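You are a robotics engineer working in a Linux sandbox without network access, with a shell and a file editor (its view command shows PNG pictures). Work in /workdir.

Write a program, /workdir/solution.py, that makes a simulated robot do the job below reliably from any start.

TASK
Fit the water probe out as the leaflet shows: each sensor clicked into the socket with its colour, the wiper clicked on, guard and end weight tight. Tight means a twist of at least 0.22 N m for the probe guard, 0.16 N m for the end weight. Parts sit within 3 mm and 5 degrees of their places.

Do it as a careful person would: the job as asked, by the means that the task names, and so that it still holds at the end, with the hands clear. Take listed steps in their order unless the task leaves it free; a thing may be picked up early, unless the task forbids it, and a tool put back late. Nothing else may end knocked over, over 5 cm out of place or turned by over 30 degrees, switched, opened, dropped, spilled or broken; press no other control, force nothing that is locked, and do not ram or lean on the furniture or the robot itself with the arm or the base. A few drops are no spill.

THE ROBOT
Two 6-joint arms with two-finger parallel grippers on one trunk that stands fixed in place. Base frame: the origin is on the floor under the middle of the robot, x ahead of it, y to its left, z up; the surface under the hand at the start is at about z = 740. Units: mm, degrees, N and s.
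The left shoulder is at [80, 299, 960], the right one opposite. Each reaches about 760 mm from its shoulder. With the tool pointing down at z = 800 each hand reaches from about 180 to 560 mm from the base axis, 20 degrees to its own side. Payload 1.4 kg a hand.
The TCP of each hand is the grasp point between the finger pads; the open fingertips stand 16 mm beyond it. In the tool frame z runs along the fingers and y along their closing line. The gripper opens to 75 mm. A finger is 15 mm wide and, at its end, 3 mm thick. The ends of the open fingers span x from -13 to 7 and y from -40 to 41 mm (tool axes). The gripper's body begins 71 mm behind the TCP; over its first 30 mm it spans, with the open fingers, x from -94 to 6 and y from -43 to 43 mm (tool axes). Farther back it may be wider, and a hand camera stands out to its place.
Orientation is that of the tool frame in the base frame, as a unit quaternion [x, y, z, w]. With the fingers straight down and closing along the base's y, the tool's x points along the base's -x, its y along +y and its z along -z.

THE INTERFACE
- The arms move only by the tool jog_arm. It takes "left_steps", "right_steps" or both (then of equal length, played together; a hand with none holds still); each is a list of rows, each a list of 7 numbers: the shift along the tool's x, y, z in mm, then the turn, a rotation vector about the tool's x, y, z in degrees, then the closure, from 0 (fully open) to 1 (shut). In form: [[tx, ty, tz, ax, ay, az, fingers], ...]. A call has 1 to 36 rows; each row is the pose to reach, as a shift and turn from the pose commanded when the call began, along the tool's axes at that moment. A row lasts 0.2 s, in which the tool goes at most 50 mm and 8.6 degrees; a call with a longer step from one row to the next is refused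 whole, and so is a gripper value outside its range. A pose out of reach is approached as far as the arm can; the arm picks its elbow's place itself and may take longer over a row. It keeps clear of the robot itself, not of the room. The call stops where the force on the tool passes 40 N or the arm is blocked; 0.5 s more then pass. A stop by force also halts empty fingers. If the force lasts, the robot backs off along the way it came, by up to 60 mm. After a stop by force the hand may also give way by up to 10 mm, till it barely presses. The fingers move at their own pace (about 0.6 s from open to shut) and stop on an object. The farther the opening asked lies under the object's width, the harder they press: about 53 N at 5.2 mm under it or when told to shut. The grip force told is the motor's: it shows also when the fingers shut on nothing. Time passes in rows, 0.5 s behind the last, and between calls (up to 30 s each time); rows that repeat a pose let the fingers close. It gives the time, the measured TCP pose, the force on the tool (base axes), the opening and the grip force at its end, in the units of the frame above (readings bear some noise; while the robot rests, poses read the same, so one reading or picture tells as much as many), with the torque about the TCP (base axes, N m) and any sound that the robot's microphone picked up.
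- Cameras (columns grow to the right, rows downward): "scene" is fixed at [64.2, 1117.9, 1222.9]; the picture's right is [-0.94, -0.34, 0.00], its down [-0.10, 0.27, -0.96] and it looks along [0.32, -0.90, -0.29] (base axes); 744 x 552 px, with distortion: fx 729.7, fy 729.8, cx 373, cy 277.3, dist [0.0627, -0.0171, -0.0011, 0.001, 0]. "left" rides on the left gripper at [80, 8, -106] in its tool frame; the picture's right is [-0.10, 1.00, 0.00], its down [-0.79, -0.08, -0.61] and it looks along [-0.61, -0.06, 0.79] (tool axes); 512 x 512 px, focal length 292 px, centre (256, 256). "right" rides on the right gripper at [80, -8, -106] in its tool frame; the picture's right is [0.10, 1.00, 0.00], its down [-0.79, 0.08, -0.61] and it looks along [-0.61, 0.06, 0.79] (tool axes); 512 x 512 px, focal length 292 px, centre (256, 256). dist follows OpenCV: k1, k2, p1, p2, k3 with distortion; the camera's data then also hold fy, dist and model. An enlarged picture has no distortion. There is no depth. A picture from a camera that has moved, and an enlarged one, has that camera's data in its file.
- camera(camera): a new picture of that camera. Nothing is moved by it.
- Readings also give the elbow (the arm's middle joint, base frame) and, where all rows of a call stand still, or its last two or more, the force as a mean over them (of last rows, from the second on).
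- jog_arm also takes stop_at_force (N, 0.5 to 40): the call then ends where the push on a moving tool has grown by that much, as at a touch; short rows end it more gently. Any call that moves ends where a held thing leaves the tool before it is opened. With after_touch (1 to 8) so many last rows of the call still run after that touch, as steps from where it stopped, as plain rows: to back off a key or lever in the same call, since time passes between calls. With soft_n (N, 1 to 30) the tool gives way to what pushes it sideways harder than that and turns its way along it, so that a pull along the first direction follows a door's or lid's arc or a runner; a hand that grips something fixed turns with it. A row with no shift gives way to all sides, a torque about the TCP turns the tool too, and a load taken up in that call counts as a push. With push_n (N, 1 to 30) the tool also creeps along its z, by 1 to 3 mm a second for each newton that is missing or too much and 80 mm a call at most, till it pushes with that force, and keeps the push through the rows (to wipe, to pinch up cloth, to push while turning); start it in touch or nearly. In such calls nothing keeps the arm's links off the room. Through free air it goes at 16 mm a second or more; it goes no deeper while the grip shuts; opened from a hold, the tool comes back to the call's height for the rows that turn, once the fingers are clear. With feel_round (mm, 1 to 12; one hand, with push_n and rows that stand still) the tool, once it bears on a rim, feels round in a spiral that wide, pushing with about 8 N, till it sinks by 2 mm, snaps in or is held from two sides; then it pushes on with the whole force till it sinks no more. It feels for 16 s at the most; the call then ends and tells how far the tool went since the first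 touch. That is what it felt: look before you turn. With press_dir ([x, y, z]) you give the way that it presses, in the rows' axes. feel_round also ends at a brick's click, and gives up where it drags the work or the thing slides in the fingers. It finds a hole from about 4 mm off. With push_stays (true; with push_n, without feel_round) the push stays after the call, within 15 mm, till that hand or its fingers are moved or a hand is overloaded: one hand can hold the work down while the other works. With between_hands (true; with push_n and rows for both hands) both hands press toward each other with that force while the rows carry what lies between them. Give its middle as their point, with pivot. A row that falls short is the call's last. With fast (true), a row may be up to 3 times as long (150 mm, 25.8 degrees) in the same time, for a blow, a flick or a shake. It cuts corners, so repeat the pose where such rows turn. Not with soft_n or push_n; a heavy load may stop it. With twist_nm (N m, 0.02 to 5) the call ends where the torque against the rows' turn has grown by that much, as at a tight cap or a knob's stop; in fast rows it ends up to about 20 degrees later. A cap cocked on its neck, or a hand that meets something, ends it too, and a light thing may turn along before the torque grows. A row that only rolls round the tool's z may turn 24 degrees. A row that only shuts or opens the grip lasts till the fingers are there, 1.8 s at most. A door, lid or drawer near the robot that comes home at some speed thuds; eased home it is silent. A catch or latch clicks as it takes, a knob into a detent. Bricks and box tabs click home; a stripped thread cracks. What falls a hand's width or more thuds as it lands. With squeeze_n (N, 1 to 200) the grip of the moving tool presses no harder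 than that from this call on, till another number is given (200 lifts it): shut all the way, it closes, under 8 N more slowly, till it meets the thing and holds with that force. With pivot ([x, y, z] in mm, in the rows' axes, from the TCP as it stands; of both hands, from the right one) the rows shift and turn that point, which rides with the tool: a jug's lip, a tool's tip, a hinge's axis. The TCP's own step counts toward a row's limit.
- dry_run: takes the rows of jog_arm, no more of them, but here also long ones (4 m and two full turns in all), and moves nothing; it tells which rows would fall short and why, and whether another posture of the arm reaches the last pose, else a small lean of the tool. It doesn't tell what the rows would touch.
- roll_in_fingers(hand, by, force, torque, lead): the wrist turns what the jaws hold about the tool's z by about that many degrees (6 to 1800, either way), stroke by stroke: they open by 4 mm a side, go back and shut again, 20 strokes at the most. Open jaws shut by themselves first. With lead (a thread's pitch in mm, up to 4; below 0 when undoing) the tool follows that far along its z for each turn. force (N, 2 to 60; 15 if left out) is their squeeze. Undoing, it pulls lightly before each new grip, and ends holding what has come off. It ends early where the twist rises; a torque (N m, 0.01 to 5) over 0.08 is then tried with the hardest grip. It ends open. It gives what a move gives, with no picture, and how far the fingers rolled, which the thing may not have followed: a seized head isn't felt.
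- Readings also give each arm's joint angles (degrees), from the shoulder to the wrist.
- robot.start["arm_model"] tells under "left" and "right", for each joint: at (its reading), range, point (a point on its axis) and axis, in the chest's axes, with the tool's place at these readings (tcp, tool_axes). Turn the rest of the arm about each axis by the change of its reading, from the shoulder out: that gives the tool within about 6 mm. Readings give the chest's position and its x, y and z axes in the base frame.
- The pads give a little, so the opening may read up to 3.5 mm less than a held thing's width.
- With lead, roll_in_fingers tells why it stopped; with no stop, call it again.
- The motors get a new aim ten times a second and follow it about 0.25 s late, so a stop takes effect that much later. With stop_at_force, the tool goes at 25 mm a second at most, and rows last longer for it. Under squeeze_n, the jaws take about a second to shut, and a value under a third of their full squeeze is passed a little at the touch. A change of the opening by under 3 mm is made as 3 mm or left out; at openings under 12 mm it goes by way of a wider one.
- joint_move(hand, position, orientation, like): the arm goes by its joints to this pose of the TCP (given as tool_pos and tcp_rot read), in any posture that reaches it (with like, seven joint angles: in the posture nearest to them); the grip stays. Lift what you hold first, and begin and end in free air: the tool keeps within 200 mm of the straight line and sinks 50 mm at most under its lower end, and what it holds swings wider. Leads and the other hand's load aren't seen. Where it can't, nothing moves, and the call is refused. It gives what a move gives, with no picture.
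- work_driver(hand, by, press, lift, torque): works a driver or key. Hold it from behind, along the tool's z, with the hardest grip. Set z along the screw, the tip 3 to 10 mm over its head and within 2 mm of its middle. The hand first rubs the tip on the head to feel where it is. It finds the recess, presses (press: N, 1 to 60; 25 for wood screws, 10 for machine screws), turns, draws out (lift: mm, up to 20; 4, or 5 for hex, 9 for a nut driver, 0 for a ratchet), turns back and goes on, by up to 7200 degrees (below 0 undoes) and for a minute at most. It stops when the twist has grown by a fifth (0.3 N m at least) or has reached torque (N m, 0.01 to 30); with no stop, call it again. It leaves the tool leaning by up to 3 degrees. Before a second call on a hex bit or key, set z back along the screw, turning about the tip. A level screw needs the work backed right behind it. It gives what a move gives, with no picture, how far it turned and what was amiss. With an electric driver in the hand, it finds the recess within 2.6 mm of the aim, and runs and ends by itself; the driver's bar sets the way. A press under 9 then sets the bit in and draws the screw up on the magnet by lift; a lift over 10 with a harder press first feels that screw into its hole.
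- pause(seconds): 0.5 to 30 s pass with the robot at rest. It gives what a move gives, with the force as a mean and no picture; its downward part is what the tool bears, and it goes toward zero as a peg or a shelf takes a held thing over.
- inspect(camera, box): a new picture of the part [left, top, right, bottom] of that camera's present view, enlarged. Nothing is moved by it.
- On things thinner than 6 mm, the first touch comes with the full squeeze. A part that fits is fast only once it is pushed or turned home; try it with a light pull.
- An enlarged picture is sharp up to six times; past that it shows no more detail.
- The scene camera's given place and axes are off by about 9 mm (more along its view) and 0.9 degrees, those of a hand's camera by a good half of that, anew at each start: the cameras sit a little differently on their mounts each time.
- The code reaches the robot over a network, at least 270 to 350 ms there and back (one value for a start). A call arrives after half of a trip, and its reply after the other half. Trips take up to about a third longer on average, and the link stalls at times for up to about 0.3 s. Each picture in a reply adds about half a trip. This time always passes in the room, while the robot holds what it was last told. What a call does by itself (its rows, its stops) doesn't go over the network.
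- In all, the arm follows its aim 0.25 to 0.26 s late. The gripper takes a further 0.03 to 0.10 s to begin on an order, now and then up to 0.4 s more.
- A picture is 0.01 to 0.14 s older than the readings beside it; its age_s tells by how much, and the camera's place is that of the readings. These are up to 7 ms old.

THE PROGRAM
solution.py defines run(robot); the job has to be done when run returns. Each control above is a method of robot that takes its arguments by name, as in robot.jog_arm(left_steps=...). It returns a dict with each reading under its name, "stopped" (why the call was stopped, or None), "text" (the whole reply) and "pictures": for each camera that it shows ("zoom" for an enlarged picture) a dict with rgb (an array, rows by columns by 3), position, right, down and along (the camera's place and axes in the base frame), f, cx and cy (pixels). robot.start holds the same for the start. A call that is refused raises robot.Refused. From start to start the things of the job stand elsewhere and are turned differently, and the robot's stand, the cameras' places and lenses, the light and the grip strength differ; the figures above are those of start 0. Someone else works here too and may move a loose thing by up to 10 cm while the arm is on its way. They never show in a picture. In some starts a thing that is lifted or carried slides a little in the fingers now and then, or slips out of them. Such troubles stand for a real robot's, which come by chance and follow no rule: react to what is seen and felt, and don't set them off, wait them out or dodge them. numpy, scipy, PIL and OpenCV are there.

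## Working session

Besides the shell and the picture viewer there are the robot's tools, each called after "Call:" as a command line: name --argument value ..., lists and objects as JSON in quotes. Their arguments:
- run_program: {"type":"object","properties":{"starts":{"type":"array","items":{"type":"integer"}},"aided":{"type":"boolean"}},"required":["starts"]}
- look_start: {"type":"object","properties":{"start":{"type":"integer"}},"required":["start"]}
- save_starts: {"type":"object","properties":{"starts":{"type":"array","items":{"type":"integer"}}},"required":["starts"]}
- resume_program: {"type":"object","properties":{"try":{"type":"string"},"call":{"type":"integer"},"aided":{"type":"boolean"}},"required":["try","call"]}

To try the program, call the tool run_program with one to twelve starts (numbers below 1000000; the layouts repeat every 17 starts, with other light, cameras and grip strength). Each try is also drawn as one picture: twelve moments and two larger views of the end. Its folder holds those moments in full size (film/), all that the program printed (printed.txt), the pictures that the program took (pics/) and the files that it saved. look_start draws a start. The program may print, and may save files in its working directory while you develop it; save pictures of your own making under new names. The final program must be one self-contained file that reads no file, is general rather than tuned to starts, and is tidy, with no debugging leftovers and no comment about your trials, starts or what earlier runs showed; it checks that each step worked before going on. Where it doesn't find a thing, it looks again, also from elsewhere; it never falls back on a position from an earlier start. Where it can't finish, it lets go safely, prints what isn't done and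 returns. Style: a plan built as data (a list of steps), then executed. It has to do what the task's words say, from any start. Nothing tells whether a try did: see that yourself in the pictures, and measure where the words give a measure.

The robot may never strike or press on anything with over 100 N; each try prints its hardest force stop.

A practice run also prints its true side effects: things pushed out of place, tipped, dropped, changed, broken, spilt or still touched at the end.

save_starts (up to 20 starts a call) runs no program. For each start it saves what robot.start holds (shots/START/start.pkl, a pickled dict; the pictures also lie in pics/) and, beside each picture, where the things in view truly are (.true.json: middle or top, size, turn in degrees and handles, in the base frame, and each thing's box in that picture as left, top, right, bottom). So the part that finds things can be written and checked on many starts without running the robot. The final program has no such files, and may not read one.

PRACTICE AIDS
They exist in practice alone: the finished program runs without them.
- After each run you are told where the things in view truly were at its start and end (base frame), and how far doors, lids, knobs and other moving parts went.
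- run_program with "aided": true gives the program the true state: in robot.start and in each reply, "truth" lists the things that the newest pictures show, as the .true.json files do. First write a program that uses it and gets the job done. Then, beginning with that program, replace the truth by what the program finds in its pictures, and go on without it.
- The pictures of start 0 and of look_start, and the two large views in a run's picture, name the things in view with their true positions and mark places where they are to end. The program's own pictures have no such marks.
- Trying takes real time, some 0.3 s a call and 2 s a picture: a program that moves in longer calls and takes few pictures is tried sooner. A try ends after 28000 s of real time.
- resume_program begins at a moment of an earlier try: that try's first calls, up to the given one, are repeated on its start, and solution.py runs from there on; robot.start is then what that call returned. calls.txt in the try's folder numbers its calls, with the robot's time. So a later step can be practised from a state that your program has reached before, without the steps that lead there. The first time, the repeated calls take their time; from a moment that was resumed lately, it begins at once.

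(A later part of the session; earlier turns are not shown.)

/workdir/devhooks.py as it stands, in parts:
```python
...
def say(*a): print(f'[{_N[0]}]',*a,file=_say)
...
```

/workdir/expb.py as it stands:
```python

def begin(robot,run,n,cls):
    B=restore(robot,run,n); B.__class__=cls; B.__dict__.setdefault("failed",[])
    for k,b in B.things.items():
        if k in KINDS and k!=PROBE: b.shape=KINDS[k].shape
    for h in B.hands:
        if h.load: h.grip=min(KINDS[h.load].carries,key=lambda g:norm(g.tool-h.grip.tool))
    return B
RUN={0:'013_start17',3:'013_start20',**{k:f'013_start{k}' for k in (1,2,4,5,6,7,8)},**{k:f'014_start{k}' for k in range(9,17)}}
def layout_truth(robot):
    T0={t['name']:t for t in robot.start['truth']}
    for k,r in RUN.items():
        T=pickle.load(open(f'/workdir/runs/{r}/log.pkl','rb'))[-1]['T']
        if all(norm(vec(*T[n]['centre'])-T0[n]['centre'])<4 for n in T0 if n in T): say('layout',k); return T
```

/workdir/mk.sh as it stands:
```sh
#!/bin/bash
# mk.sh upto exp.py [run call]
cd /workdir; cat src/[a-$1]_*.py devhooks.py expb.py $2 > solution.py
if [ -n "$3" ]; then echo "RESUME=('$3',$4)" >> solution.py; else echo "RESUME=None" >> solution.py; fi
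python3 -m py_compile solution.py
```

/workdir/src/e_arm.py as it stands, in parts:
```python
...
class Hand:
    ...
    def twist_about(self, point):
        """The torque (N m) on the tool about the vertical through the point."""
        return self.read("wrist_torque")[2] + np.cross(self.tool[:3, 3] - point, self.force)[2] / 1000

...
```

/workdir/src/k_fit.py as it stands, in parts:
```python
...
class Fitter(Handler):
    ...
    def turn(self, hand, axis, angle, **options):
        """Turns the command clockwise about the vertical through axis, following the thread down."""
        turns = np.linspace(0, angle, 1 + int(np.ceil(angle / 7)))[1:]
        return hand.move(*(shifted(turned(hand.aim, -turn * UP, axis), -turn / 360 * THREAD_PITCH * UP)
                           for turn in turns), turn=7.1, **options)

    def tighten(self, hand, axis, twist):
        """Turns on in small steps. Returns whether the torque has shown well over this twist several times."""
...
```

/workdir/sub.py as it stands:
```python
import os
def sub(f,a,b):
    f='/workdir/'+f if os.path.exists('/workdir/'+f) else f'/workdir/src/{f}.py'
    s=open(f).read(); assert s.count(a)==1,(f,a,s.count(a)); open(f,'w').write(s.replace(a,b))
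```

Call:
run_program --starts '[141,142,143,144,145,146,147,148,149,150,151,152]'

```text
start 141: the program ran to its end; ended at 1041 s after 615 calls; force stops 0; side effects: none; picture: runs/076_start141/film.png
truly, at the start (base frame, mm): bumper ring middle [458.0, -236.0, 745.0], turned -123.0 degrees; green oxygen sensor middle [442.0, 296.0, 783.0], turned -103.0 degrees; blue acidity sensor middle [433.0, 261.0, 783.0], turned -103.0 degrees; yellow turbidity sensor middle [425.0, 226.0, 783.0], turned -103.0 degrees; red conductivity sensor middle [417.0, 191.0, 783.0], turned -103.0 degrees; wiper shaft middle [408.0, 156.0, 795.0], turned -103.0 degrees; wiper brush middle [398.0, 110.0, 780.0], turned -103.0 degrees; probe guard middle [618.0, 14.0, 769.0], turned 42.0 degrees; end weight middle [491.0, -87.0, 750.0], turned -93.0 degrees; silicone bung middle [470.0, 665.0, 753.0], turned -90.0 degrees; sensor holder middle [420.0, 204.0, 765.0], turned -103.0 degrees; funnel lid middle [535.0, 605.0, 753.0], turned -90.0 degrees
truly, at the end (base frame, mm): bumper ring middle [510.0, 110.0, 830.0], turned -95.0 degrees; green oxygen sensor middle [522.0, 98.0, 877.0], turned -129.0 degrees; blue acidity sensor middle [498.0, 121.0, 877.0], turned -146.0 degrees; yellow turbidity sensor middle [522.0, 121.0, 877.0], turned -169.0 degrees; red conductivity sensor middle [498.0, 98.0, 877.0], turned -102.0 degrees; wiper shaft middle [510.0, 110.0, 889.0], turned -75.0 degrees; wiper brush middle [510.0, 103.0, 931.0], turned -90.0 degrees; probe guard middle [510.0, 110.0, 902.0], turned -98.0 degrees; end weight middle [510.0, 110.0, 971.0], turned -73.0 degrees
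The probe is fitted out.

start 142: the program ran to its end; ended at 1134 s after 703 calls; force stops 0; side effects: none; picture: runs/076_start142/film.png
truly, at the start (base frame, mm): bumper ring middle [664.0, 9.0, 745.0], turned 36.0 degrees; green oxygen sensor middle [432.0, 258.0, 783.0], turned -77.0 degrees; blue acidity sensor middle [440.0, 223.0, 783.0], turned -77.0 degrees; yellow turbidity sensor middle [448.0, 188.0, 783.0], turned -77.0 degrees; red conductivity sensor middle [456.0, 153.0, 783.0], turned -77.0 degrees; wiper shaft middle [464.0, 118.0, 795.0], turned -77.0 degrees; wiper brush middle [474.0, 72.0, 780.0], turned -77.0 degrees; probe guard middle [489.0, -191.0, 769.0], turned -167.0 degrees; end weight middle [525.0, -362.0, 750.0], turned -115.0 degrees; sensor holder middle [453.0, 166.0, 765.0], turned -77.0 degrees
truly, at the end (base frame, mm): bumper ring middle [560.0, -39.0, 830.0], turned 4.0 degrees; green oxygen sensor middle [572.0, -52.0, 877.0], turned -108.0 degrees; blue acidity sensor middle [548.0, -28.0, 877.0], turned -117.0 degrees; yellow turbidity sensor middle [572.0, -28.0, 877.0], turned -132.0 degrees; red conductivity sensor middle [548.0, -52.0, 877.0], turned -76.0 degrees; wiper shaft middle [560.0, -40.0, 889.0], turned -133.0 degrees; wiper brush middle [560.0, -47.0, 931.0], turned -90.0 degrees; probe guard middle [560.0, -40.0, 902.0], turned -139.0 degrees; end weight middle [560.0, -40.0, 971.0], turned -73.0 degrees
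Trying again: the bumper ring sits too deep in the fingers.
The probe is fitted out.

start 143: the program ran to its end; ended at 1008 s after 579 calls; force stops 0; side effects: none; picture: runs/076_start143/film.png
truly, at the start (base frame, mm): bumper ring middle [422.0, -287.0, 745.0], turned 90.0 degrees; green oxygen sensor middle [511.0, 294.0, 783.0], turned -108.0 degrees; blue acidity sensor middle [500.0, 260.0, 783.0], turned -108.0 degrees; yellow turbidity sensor middle [488.0, 225.0, 783.0], turned -108.0 degrees; red conductivity sensor middle [477.0, 191.0, 783.0], turned -108.0 degrees; wiper shaft middle [466.0, 157.0, 795.0], turned -108.0 degrees; wiper brush middle [451.0, 113.0, 780.0], turned -108.0 degrees; probe guard middle [592.0, -256.0, 769.0], turned 77.0 degrees; end weight middle [380.0, -189.0, 750.0], turned -82.0 degrees; silicone bung middle [470.0, 565.0, 753.0], turned -90.0 degrees; funnel lid middle [535.0, 505.0, 753.0], turned -90.0 degrees; sensor holder middle [481.0, 205.0, 765.0], turned -108.0 degrees; suction flask middle [505.0, 747.0, 795.0], turned -90.0 degrees
truly, at the end (base frame, mm): bumper ring middle [509.0, 10.0, 830.0], turned 119.0 degrees; green oxygen sensor middle [522.0, -2.0, 877.0], turned -142.0 degrees; blue acidity sensor middle [498.0, 21.0, 877.0], turned -149.0 degrees; yellow turbidity sensor middle [522.0, 21.0, 877.0], turned -175.0 degrees; red conductivity sensor middle [498.0, -2.0, 877.0], turned -115.0 degrees; wiper shaft middle [510.0, 10.0, 889.0], turned -85.0 degrees; wiper brush middle [510.0, 3.0, 931.0], turned -89.0 degrees; probe guard middle [510.0, 10.0, 902.0], turned -148.0 degrees; end weight middle [510.0, 10.0, 971.0], turned -67.0 degrees; silicone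 bung middle [470.0, 565.0, 753.0], turned -90.0 degrees
The probe is fitted out.

start 144: the program ran to its end; ended at 1032 s after 628 calls; force stops 0; side effects: none; picture: runs/076_start144/film.png
truly, at the start (base frame, mm): bumper ring middle [401.0, 19.0, 745.0], turned -25.0 degrees; green oxygen sensor middle [421.0, 316.0, 783.0], turned -94.0 degrees; blue acidity sensor middle [419.0, 280.0, 783.0], turned -94.0 degrees; yellow turbidity sensor middle [416.0, 244.0, 783.0], turned -94.0 degrees; red conductivity sensor middle [414.0, 208.0, 783.0], turned -94.0 degrees; wiper shaft middle [411.0, 172.0, 795.0], turned -94.0 degrees; wiper brush middle [408.0, 126.0, 780.0], turned -94.0 degrees; probe guard middle [360.0, -226.0, 769.0], turned 165.0 degrees; end weight middle [560.0, -245.0, 750.0], turned 71.0 degrees; sensor holder middle [415.0, 222.0, 765.0], turned -94.0 degrees
truly, at the end (base frame, mm): bumper ring middle [510.0, 10.0, 830.0], turned -41.0 degrees; green oxygen sensor middle [522.0, -2.0, 877.0], turned -135.0 degrees; blue acidity sensor middle [498.0, 21.0, 877.0], turned -97.0 degrees; yellow turbidity sensor middle [522.0, 21.0, 877.0], turned -153.0 degrees; red conductivity sensor middle [498.0, -2.0, 877.0], turned -97.0 degrees; wiper shaft middle [510.0, 10.0, 889.0], turned -74.0 degrees; wiper brush middle [510.0, 3.0, 931.0], turned -89.0 degrees; probe guard middle [510.0, 10.0, 902.0], turned -159.0 degrees; end weight middle [510.0, 10.0, 971.0], turned 100.0 degrees; silicone bung middle [470.0, 565.0, 753.0], turned -90.0 degrees; sensor holder middle [415.0, 222.0, 765.0], turned -94.0 degrees
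The probe is fitted out.

start 145: the program ran to its end; ended at 1461 s after 894 calls; force stops 0; side effects: none; picture: runs/076_start145/film.png
truly, at the start (base frame, mm): bumper ring middle [387.0, -39.0, 745.0], turned 122.0 degrees; green oxygen sensor middle [452.0, 284.0, 783.0], turned -129.0 degrees; blue acidity sensor middle [429.0, 256.0, 783.0], turned -129.0 degrees; yellow turbidity sensor middle [407.0, 228.0, 783.0], turned -129.0 degrees; red conductivity sensor middle [384.0, 200.0, 783.0], turned -129.0 degrees; wiper shaft middle [361.0, 172.0, 795.0], turned -129.0 degrees; wiper brush middle [332.0, 136.0, 780.0], turned -129.0 degrees; probe guard middle [550.0, -159.0, 769.0], turned -170.0 degrees; end weight middle [622.0, 64.0, 750.0], turned 3.0 degrees; sensor holder middle [393.0, 211.0, 765.0], turned -129.0 degrees; funnel lid middle [535.0, 605.0, 753.0], turned -90.0 degrees
truly, at the end (base frame, mm): bumper ring middle [510.0, 109.0, 830.0], turned 140.0 degrees; green oxygen sensor middle [522.0, 98.0, 877.0], turned -143.0 degrees; blue acidity sensor middle [498.0, 121.0, 877.0], turned -170.0 degrees; yellow turbidity sensor middle [522.0, 121.0, 877.0], turned 168.0 degrees; red conductivity sensor middle [498.0, 98.0, 877.0], turned -123.0 degrees; wiper shaft middle [510.0, 110.0, 889.0], turned -105.0 degrees; wiper brush middle [510.0, 103.0, 931.0], turned -88.0 degrees; probe guard middle [510.0, 110.0, 902.0], turned -45.0 degrees; end weight middle [510.0, 110.0, 971.0], turned -12.0 degrees; sensor holder middle [393.0, 210.0, 765.0], turned -129.0 degrees
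Trying again: the bumper ring is not where it was.
Trying again: the probe guard slipped out of the fingers.
Trying again: neither hand can take the probe guard.
The probe is fitted out.

start 146: the program ran to its end; ended at 1153 s after 679 calls; force stops 0; side effects: none; picture: runs/076_start146/film.png
truly, at the start (base frame, mm): bumper ring middle [528.0, 7.0, 745.0], turned 142.0 degrees; green oxygen sensor middle [302.0, 602.0, 783.0], turned -67.0 degrees; blue acidity sensor middle [316.0, 569.0, 783.0], turned -67.0 degrees; yellow turbidity sensor middle [330.0, 536.0, 783.0], turned -67.0 degrees; red conductivity sensor middle [344.0, 502.0, 783.0], turned -67.0 degrees; wiper shaft middle [357.0, 469.0, 795.0], turned -67.0 degrees; wiper brush middle [376.0, 426.0, 780.0], turned -67.0 degrees; probe guard middle [556.0, 227.0, 769.0], turned -156.0 degrees; end weight middle [512.0, 433.0, 750.0], turned -138.0 degrees; funnel lid middle [92.0, 665.0, 753.0], turned -45.0 degrees; sensor holder middle [338.0, 515.0, 765.0], turned -67.0 degrees
truly, at the end (base frame, mm): bumper ring middle [424.0, 297.0, 830.0], turned 171.0 degrees; green oxygen sensor middle [441.0, 297.0, 877.0], turned -122.0 degrees; blue acidity sensor middle [408.0, 297.0, 877.0], turned -123.0 degrees; yellow turbidity sensor middle [424.0, 314.0, 877.0], turned -131.0 degrees; red conductivity sensor middle [424.0, 280.0, 877.0], turned -80.0 degrees; wiper shaft middle [424.0, 297.0, 889.0], turned -143.0 degrees; wiper brush middle [429.0, 292.0, 931.0], turned -45.0 degrees; probe guard middle [424.0, 297.0, 902.0], turned 130.0 degrees; end weight middle [424.0, 297.0, 971.0], turned -167.0 degrees; sensor holder middle [338.0, 516.0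, 765.0], turned -67.0 degrees; funnel lid middle [92.0, 665.0, 753.0], turned -45.0 degrees
Trying again: the end weight slipped out of the fingers.
The probe is fitted out.

start 147: the program ran to its end; ended at 1099 s after 649 calls; force stops 0; side effects: none; picture: runs/076_start147/film.png
truly, at the start (base frame, mm): bumper ring middle [686.0, -13.0, 745.0], turned 112.0 degrees; green oxygen sensor middle [550.0, 301.0, 783.0], turned -123.0 degrees; blue acidity sensor middle [530.0, 270.0, 783.0], turned -123.0 degrees; yellow turbidity sensor middle [510.0, 240.0, 783.0], turned -123.0 degrees; red conductivity sensor middle [491.0, 210.0, 783.0], turned -123.0 degrees; wiper shaft middle [471.0, 180.0, 795.0], turned -123.0 degrees; wiper brush middle [445.0, 141.0, 780.0], turned -123.0 degrees; probe guard middle [526.0, -207.0, 769.0], turned 173.0 degrees; end weight middle [421.0, -316.0, 750.0], turned -10.0 degrees; silicone bung middle [520.0, 515.0, 753.0], turned -90.0 degrees; filter funnel middle [590.0, 575.0, 779.0], turned -90.0 degrees; funnel lid middle [585.0, 455.0, 753.0], turned -90.0 degrees
truly, at the end (base frame, mm): bumper ring middle [560.0, -40.0, 830.0], turned 100.0 degrees; green oxygen sensor middle [572.0, -52.0, 877.0], turned -152.0 degrees; blue acidity sensor middle [548.0, -28.0, 877.0], turned -163.0 degrees; yellow turbidity sensor middle [572.0, -28.0, 877.0], turned 178.0 degrees; red conductivity sensor middle [548.0, -52.0, 877.0], turned -123.0 degrees; wiper shaft middle [560.0, -40.0, 889.0], turned -172.0 degrees; wiper brush middle [560.0, -47.0, 931.0], turned -90.0 degrees; probe guard middle [560.0, -40.0, 902.0], turned -162.0 degrees; end weight middle [560.0, -40.0, 971.0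], turned 22.0 degrees
The probe is fitted out.

start 148: the program ran to its end; ended at 974 s after 570 calls; force stops 0; side effects: none; picture: runs/076_start148/film.png
truly, at the start (base frame, mm): bumper ring middle [451.0, -437.0, 745.0], turned -137.0 degrees; green oxygen sensor middle [459.0, 266.0, 783.0], turned -92.0 degrees; blue acidity sensor middle [458.0, 230.0, 783.0], turned -92.0 degrees; yellow turbidity sensor middle [457.0, 194.0, 783.0], turned -92.0 degrees; red conductivity sensor middle [455.0, 158.0, 783.0], turned -92.0 degrees; wiper shaft middle [454.0, 122.0, 795.0], turned -92.0 degrees; wiper brush middle [452.0, 75.0, 780.0], turned -92.0 degrees; probe guard middle [602.0, -227.0, 769.0], turned 50.0 degrees; end weight middle [447.0, -314.0, 750.0], turned -51.0 degrees; silicone bung middle [520.0, 515.0, 753.0], turned -90.0 degrees; funnel lid middle [585.0, 455.0, 753.0], turned -90.0 degrees; sensor holder middle [456.0, 172.0, 765.0], turned -92.0 degrees; filter funnel middle [590.0, 575.0, 779.0], turned -90.0 degrees; suction flask middle [555.0, 697.0, 795.0], turned -90.0 degrees
truly, at the end (base frame, mm): bumper ring middle [559.0, -40.0, 830.0], turned -91.0 degrees; green oxygen sensor middle [572.0, -52.0, 877.0], turned -122.0 degrees; blue acidity sensor middle [548.0, -29.0, 877.0], turned -126.0 degrees; yellow turbidity sensor middle [572.0, -29.0, 877.0], turned -145.0 degrees; red conductivity sensor middle [548.0, -52.0, 877.0], turned -93.0 degrees; wiper shaft middle [560.0, -40.0, 889.0], turned -135.0 degrees; wiper brush middle [560.0, -47.0, 931.0], turned -89.0 degrees; probe guard middle [560.0, -40.0, 902.0], turned -96.0 degrees; end weight middle [560.0, -40.0, 971.0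], turned -26.0 degrees
The probe is fitted out.

start 149: the program ran to its end; ended at 940 s after 545 calls; force stops 0; side effects: none; picture: runs/076_start149/film.png
truly, at the start (base frame, mm): bumper ring middle [342.0, 104.0, 745.0], turned -58.0 degrees; green oxygen sensor middle [490.0, 345.0, 783.0], turned -86.0 degrees; blue acidity sensor middle [492.0, 309.0, 783.0], turned -86.0 degrees; yellow turbidity sensor middle [495.0, 273.0, 783.0], turned -86.0 degrees; red conductivity sensor middle [497.0, 237.0, 783.0], turned -86.0 degrees; wiper shaft middle [500.0, 201.0, 795.0], turned -86.0 degrees; wiper brush middle [503.0, 155.0, 780.0], turned -86.0 degrees; probe guard middle [601.0, -195.0, 769.0], turned 76.0 degrees; end weight middle [623.0, -9.0, 750.0], turned -38.0 degrees; silicone bung middle [470.0, 615.0, 753.0], turned -90.0 degrees; funnel lid middle [535.0, 555.0, 753.0], turned -90.0 degrees
truly, at the end (base frame, mm): bumper ring middle [510.0, 60.0, 830.0], turned -74.0 degrees; green oxygen sensor middle [522.0, 48.0, 877.0], turned -122.0 degrees; blue acidity sensor middle [498.0, 71.0, 877.0], turned -131.0 degrees; yellow turbidity sensor middle [522.0, 71.0, 877.0], turned -154.0 degrees; red conductivity sensor middle [498.0, 48.0, 877.0], turned -95.0 degrees; wiper shaft middle [510.0, 60.0, 889.0], turned -75.0 degrees; wiper brush middle [510.0, 53.0, 931.0], turned -91.0 degrees; probe guard middle [510.0, 60.0, 902.0], turned -169.0 degrees; end weight middle [510.0, 60.0, 971.0], turned -24.0 degrees
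The probe is fitted out.

start 150: the program ran to its end; ended at 1200 s after 741 calls; force stops 0; side effects: none; picture: runs/076_start150/film.png
truly, at the start (base frame, mm): bumper ring middle [624.0, 99.0, 745.0], turned -109.0 degrees; green oxygen sensor middle [327.0, 582.0, 783.0], turned -45.0 degrees; blue acidity sensor middle [353.0, 556.0, 783.0], turned -45.0 degrees; yellow turbidity sensor middle [378.0, 531.0, 783.0], turned -45.0 degrees; red conductivity sensor middle [404.0, 505.0, 783.0], turned -45.0 degrees; wiper shaft middle [429.0, 480.0, 795.0], turned -45.0 degrees; wiper brush middle [462.0, 447.0, 780.0], turned -45.0 degrees; probe guard middle [568.0, 272.0, 769.0], turned 107.0 degrees; end weight middle [318.0, 211.0, 750.0], turned 52.0 degrees; funnel lid middle [92.0, 735.0, 753.0], turned -45.0 degrees; silicone bung middle [4.0, 732.0, 753.0], turned -45.0 degrees; sensor holder middle [394.0, 515.0, 765.0], turned -45.0 degrees; filter funnel middle [11.0, 824.0, 779.0], turned -45.0 degrees
truly, at the end (base frame, mm): bumper ring middle [424.0, 368.0, 830.0], turned -77.0 degrees; green oxygen sensor middle [441.0, 368.0, 877.0], turned -79.0 degrees; blue acidity sensor middle [408.0, 368.0, 877.0], turned -83.0 degrees; yellow turbidity sensor middle [424.0, 384.0, 877.0], turned -104.0 degrees; red conductivity sensor middle [424.0, 351.0, 877.0], turned -50.0 degrees; wiper shaft middle [424.0, 368.0, 889.0], turned -31.0 degrees; wiper brush middle [429.0, 363.0, 931.0], turned -45.0 degrees; probe guard middle [424.0, 368.0, 902.0], turned 134.0 degrees; end weight middle [424.0, 368.0, 971.0], turned 141.0 degrees; sensor holder middle [394.0, 515.0, 765.0], turned -45.0 degrees; funnel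 lid middle [92.0, 735.0, 753.0], turned -45.0 degrees
Trying again: the wiper brush is not where it was.
Trying again: the probe guard has slid in the fingers.
The probe is fitted out.

start 151: the program ran to its end; ended at 1139 s after 674 calls; force stops 0; side effects: none; picture: runs/076_start151/film.png
truly, at the start (base frame, mm): bumper ring middle [580.0, -181.0, 745.0], turned -71.0 degrees; green oxygen sensor middle [436.0, 372.0, 783.0], turned -59.0 degrees; blue acidity sensor middle [455.0, 341.0, 783.0], turned -59.0 degrees; yellow turbidity sensor middle [474.0, 310.0, 783.0], turned -59.0 degrees; red conductivity sensor middle [493.0, 279.0, 783.0], turned -59.0 degrees; wiper shaft middle [511.0, 249.0, 795.0], turned -59.0 degrees; wiper brush middle [536.0, 209.0, 780.0], turned -59.0 degrees; probe guard middle [611.0, -53.0, 769.0], turned 21.0 degrees; end weight middle [371.0, -285.0, 750.0], turned -47.0 degrees; silicone bung middle [520.0, 615.0, 753.0], turned -90.0 degrees; sensor holder middle [485.0, 291.0, 765.0], turned -59.0 degrees; funnel lid middle [585.0, 555.0, 753.0], turned -90.0 degrees
truly, at the end (base frame, mm): bumper ring middle [560.0, 60.0, 830.0], turned -41.0 degrees; green oxygen sensor middle [572.0, 48.0, 877.0], turned -95.0 degrees; blue acidity sensor middle [548.0, 71.0, 877.0], turned -112.0 degrees; yellow turbidity sensor middle [572.0, 71.0, 877.0], turned -134.0 degrees; red conductivity sensor middle [548.0, 48.0, 877.0], turned -73.0 degrees; wiper shaft middle [560.0, 60.0, 889.0], turned -46.0 degrees; wiper brush middle [560.0, 53.0, 931.0], turned -90.0 degrees; probe guard middle [560.0, 60.0, 902.0], turned -35.0 degrees; end weight middle [560.0, 60.0, 971.0], turned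 -13.0 degrees
Trying again: the probe guard slipped out of the fingers.
The probe is fitted out.

start 152: the program ran to its end; ended at 1219 s after 664 calls; force stops 0; side effects: none; picture: runs/076_start152/film.png
truly, at the start (base frame, mm): bumper ring middle [603.0, -249.0, 745.0], turned 18.0 degrees; green oxygen sensor middle [437.0, 287.0, 783.0], turned -82.0 degrees; blue acidity sensor middle [442.0, 251.0, 783.0], turned -82.0 degrees; yellow turbidity sensor middle [447.0, 215.0, 783.0], turned -82.0 degrees; red conductivity sensor middle [451.0, 180.0, 783.0], turned -82.0 degrees; wiper shaft middle [456.0, 144.0, 795.0], turned -82.0 degrees; wiper brush middle [462.0, 98.0, 780.0], turned -82.0 degrees; probe guard middle [424.0, -241.0, 769.0], turned 57.0 degrees; end weight middle [527.0, -431.0, 750.0], turned -124.0 degrees; silicone bung middle [520.0, 515.0, 753.0], turned -90.0 degrees; sensor holder middle [450.0, 194.0, 765.0], turned -82.0 degrees; funnel lid middle [585.0, 455.0, 753.0], turned -90.0 degrees; filter funnel middle [590.0, 575.0, 779.0], turned -90.0 degrees; suction flask middle [555.0, 697.0, 795.0], turned -90.0 degrees
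truly, at the end (base frame, mm): bumper ring middle [560.0, -40.0, 830.0], turned 47.0 degrees; green oxygen sensor middle [572.0, -52.0, 877.0], turned -116.0 degrees; blue acidity sensor middle [548.0, -29.0, 877.0], turned -122.0 degrees; yellow turbidity sensor middle [572.0, -29.0, 877.0], turned -146.0 degrees; red conductivity sensor middle [548.0, -52.0, 877.0], turned -88.0 degrees; wiper shaft middle [560.0, -40.0, 889.0], turned -133.0 degrees; wiper brush middle [560.0, -47.0, 931.0], turned -91.0 degrees; probe guard middle [560.0, -40.0, 902.0], turned -154.0 degrees; end weight middle [560.0, -40.0, 971.0], turned -79.0 degrees
Trying again: the bumper ring is not where it was.
Trying again: the end weight slipped out of the fingers.
The probe is fitted out.
```

```bash
cd /workdir; ls runs/076_start145; wc runs/076_start145/calls.txt; tail -22 runs/076_start145/calls.txt | cut -c1-200
```

```text
calls.txt
film
film.png
pics
printed.txt
solution.py
  894  3576 17896 runs/076_start145/calls.txt
873 1419.5 s jog_arm
874 1421.1 s jog_arm
875 1426.1 s jog_arm
876 1427.5 s pause
877 1428.9 s pause
878 1429.2 s inspect
879 1430.7 s jog_arm
880 1432.1 s jog_arm
881 1434.2 s jog_arm
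882 1437.7 s jog_arm
883 1439.1 s jog_arm
884 1440.5 s jog_arm
885 1442.0 s jog_arm
886 1443.9 s jog_arm
887 1445.3 s jog_arm
888 1446.7 s jog_arm
889 1450.8 s jog_arm
890 1452.1 s pause
891 1452.4 s inspect
892 1454.5 s jog_arm
893 1455.6 s jog_arm
894 1461.0 s jog_arm
```

View /workdir/runs/076_start145/film.png

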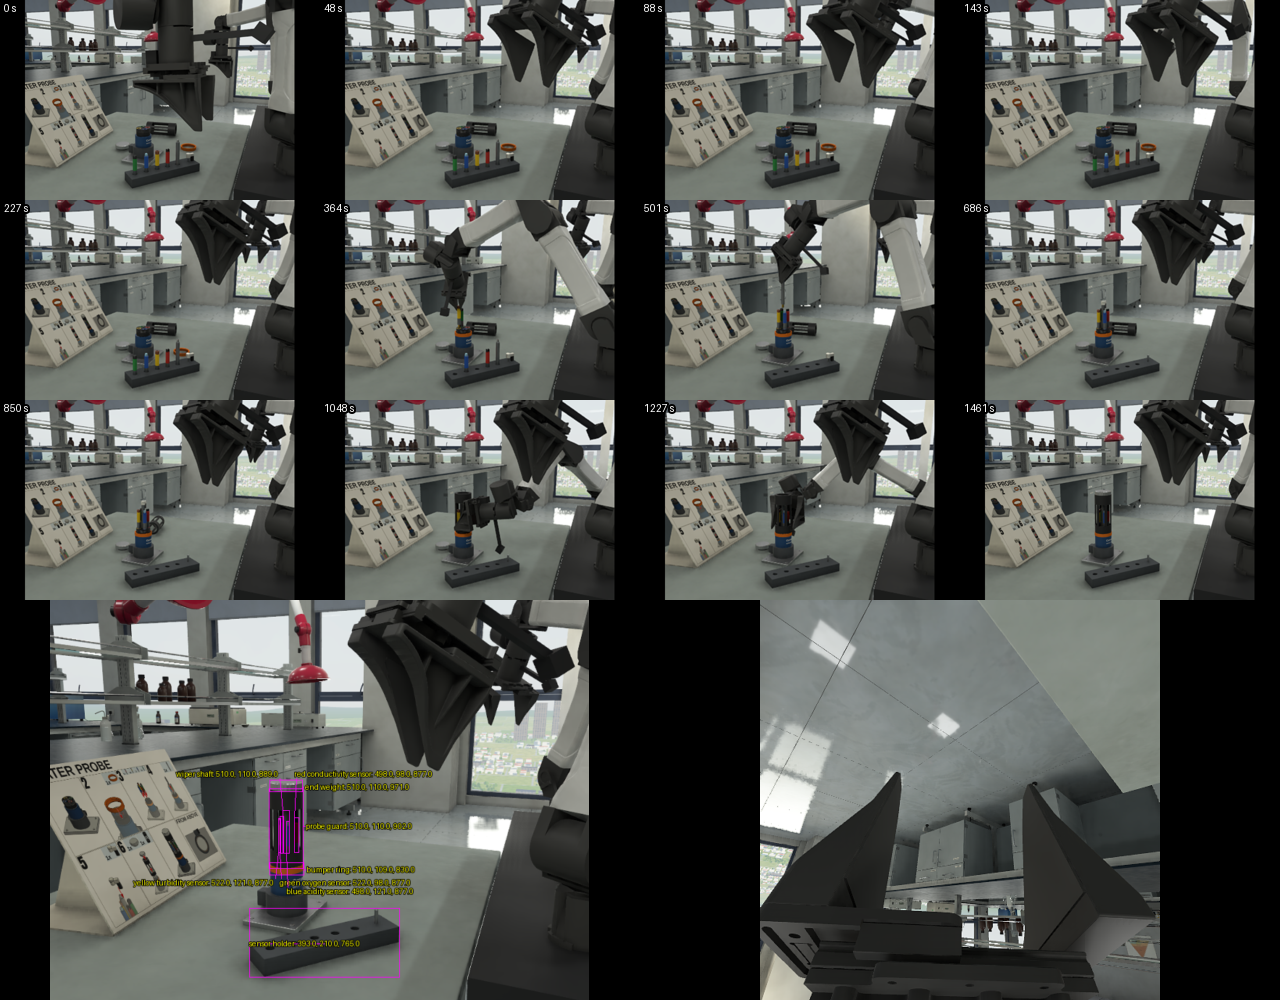

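```bash
cd /workdir && python3 - <<'E'
from sub import sub
sub('k_fit','''        """Turns on in small steps. Returns whether the torque has shown well over this twist several times."""
        shown = 0
        for _ in range(10):
            self.turn(hand, axis, 3, rest=2)
            shown += hand.twist_about(axis) > twist + 0.2
            say("twist", round(hand.twist_about(axis), 2))  # DEV
            if shown == 3:
                return True
        return False
''','''        """Turns on in small steps till the torque has shown well over this twist three times.
        Returns the least of these three readings, or 0."""
        readings = [0, 0]
        for _ in range(10):
            self.turn(hand, axis, 3, rest=2)
            readings = sorted([*readings, hand.twist_about(axis)])
            say("twist", round(hand.twist_about(axis), 2))  # DEV
            if readings[-3] > twist + 0.2:
                return readings[-3]
        return 0
''')
sub('k_fit','''        tight = False
''','''        twist = 0
''')
sub('k_fit','''            if tight and height < 1.2:
''','''            if twist and height < 1.2:
                print(f"The {name} is tight at {twist:.2f} N m.")
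''')
sub('k_fit','''            tight = bool(stopped) and left > 30 and self.tighten(hand, axis, part.twist)
''','''            twist = self.tighten(hand, axis, part.twist) if stopped and left > 30 else 0
''')
E
./mk.sh l exp0.py
```

```text
(no output)
```

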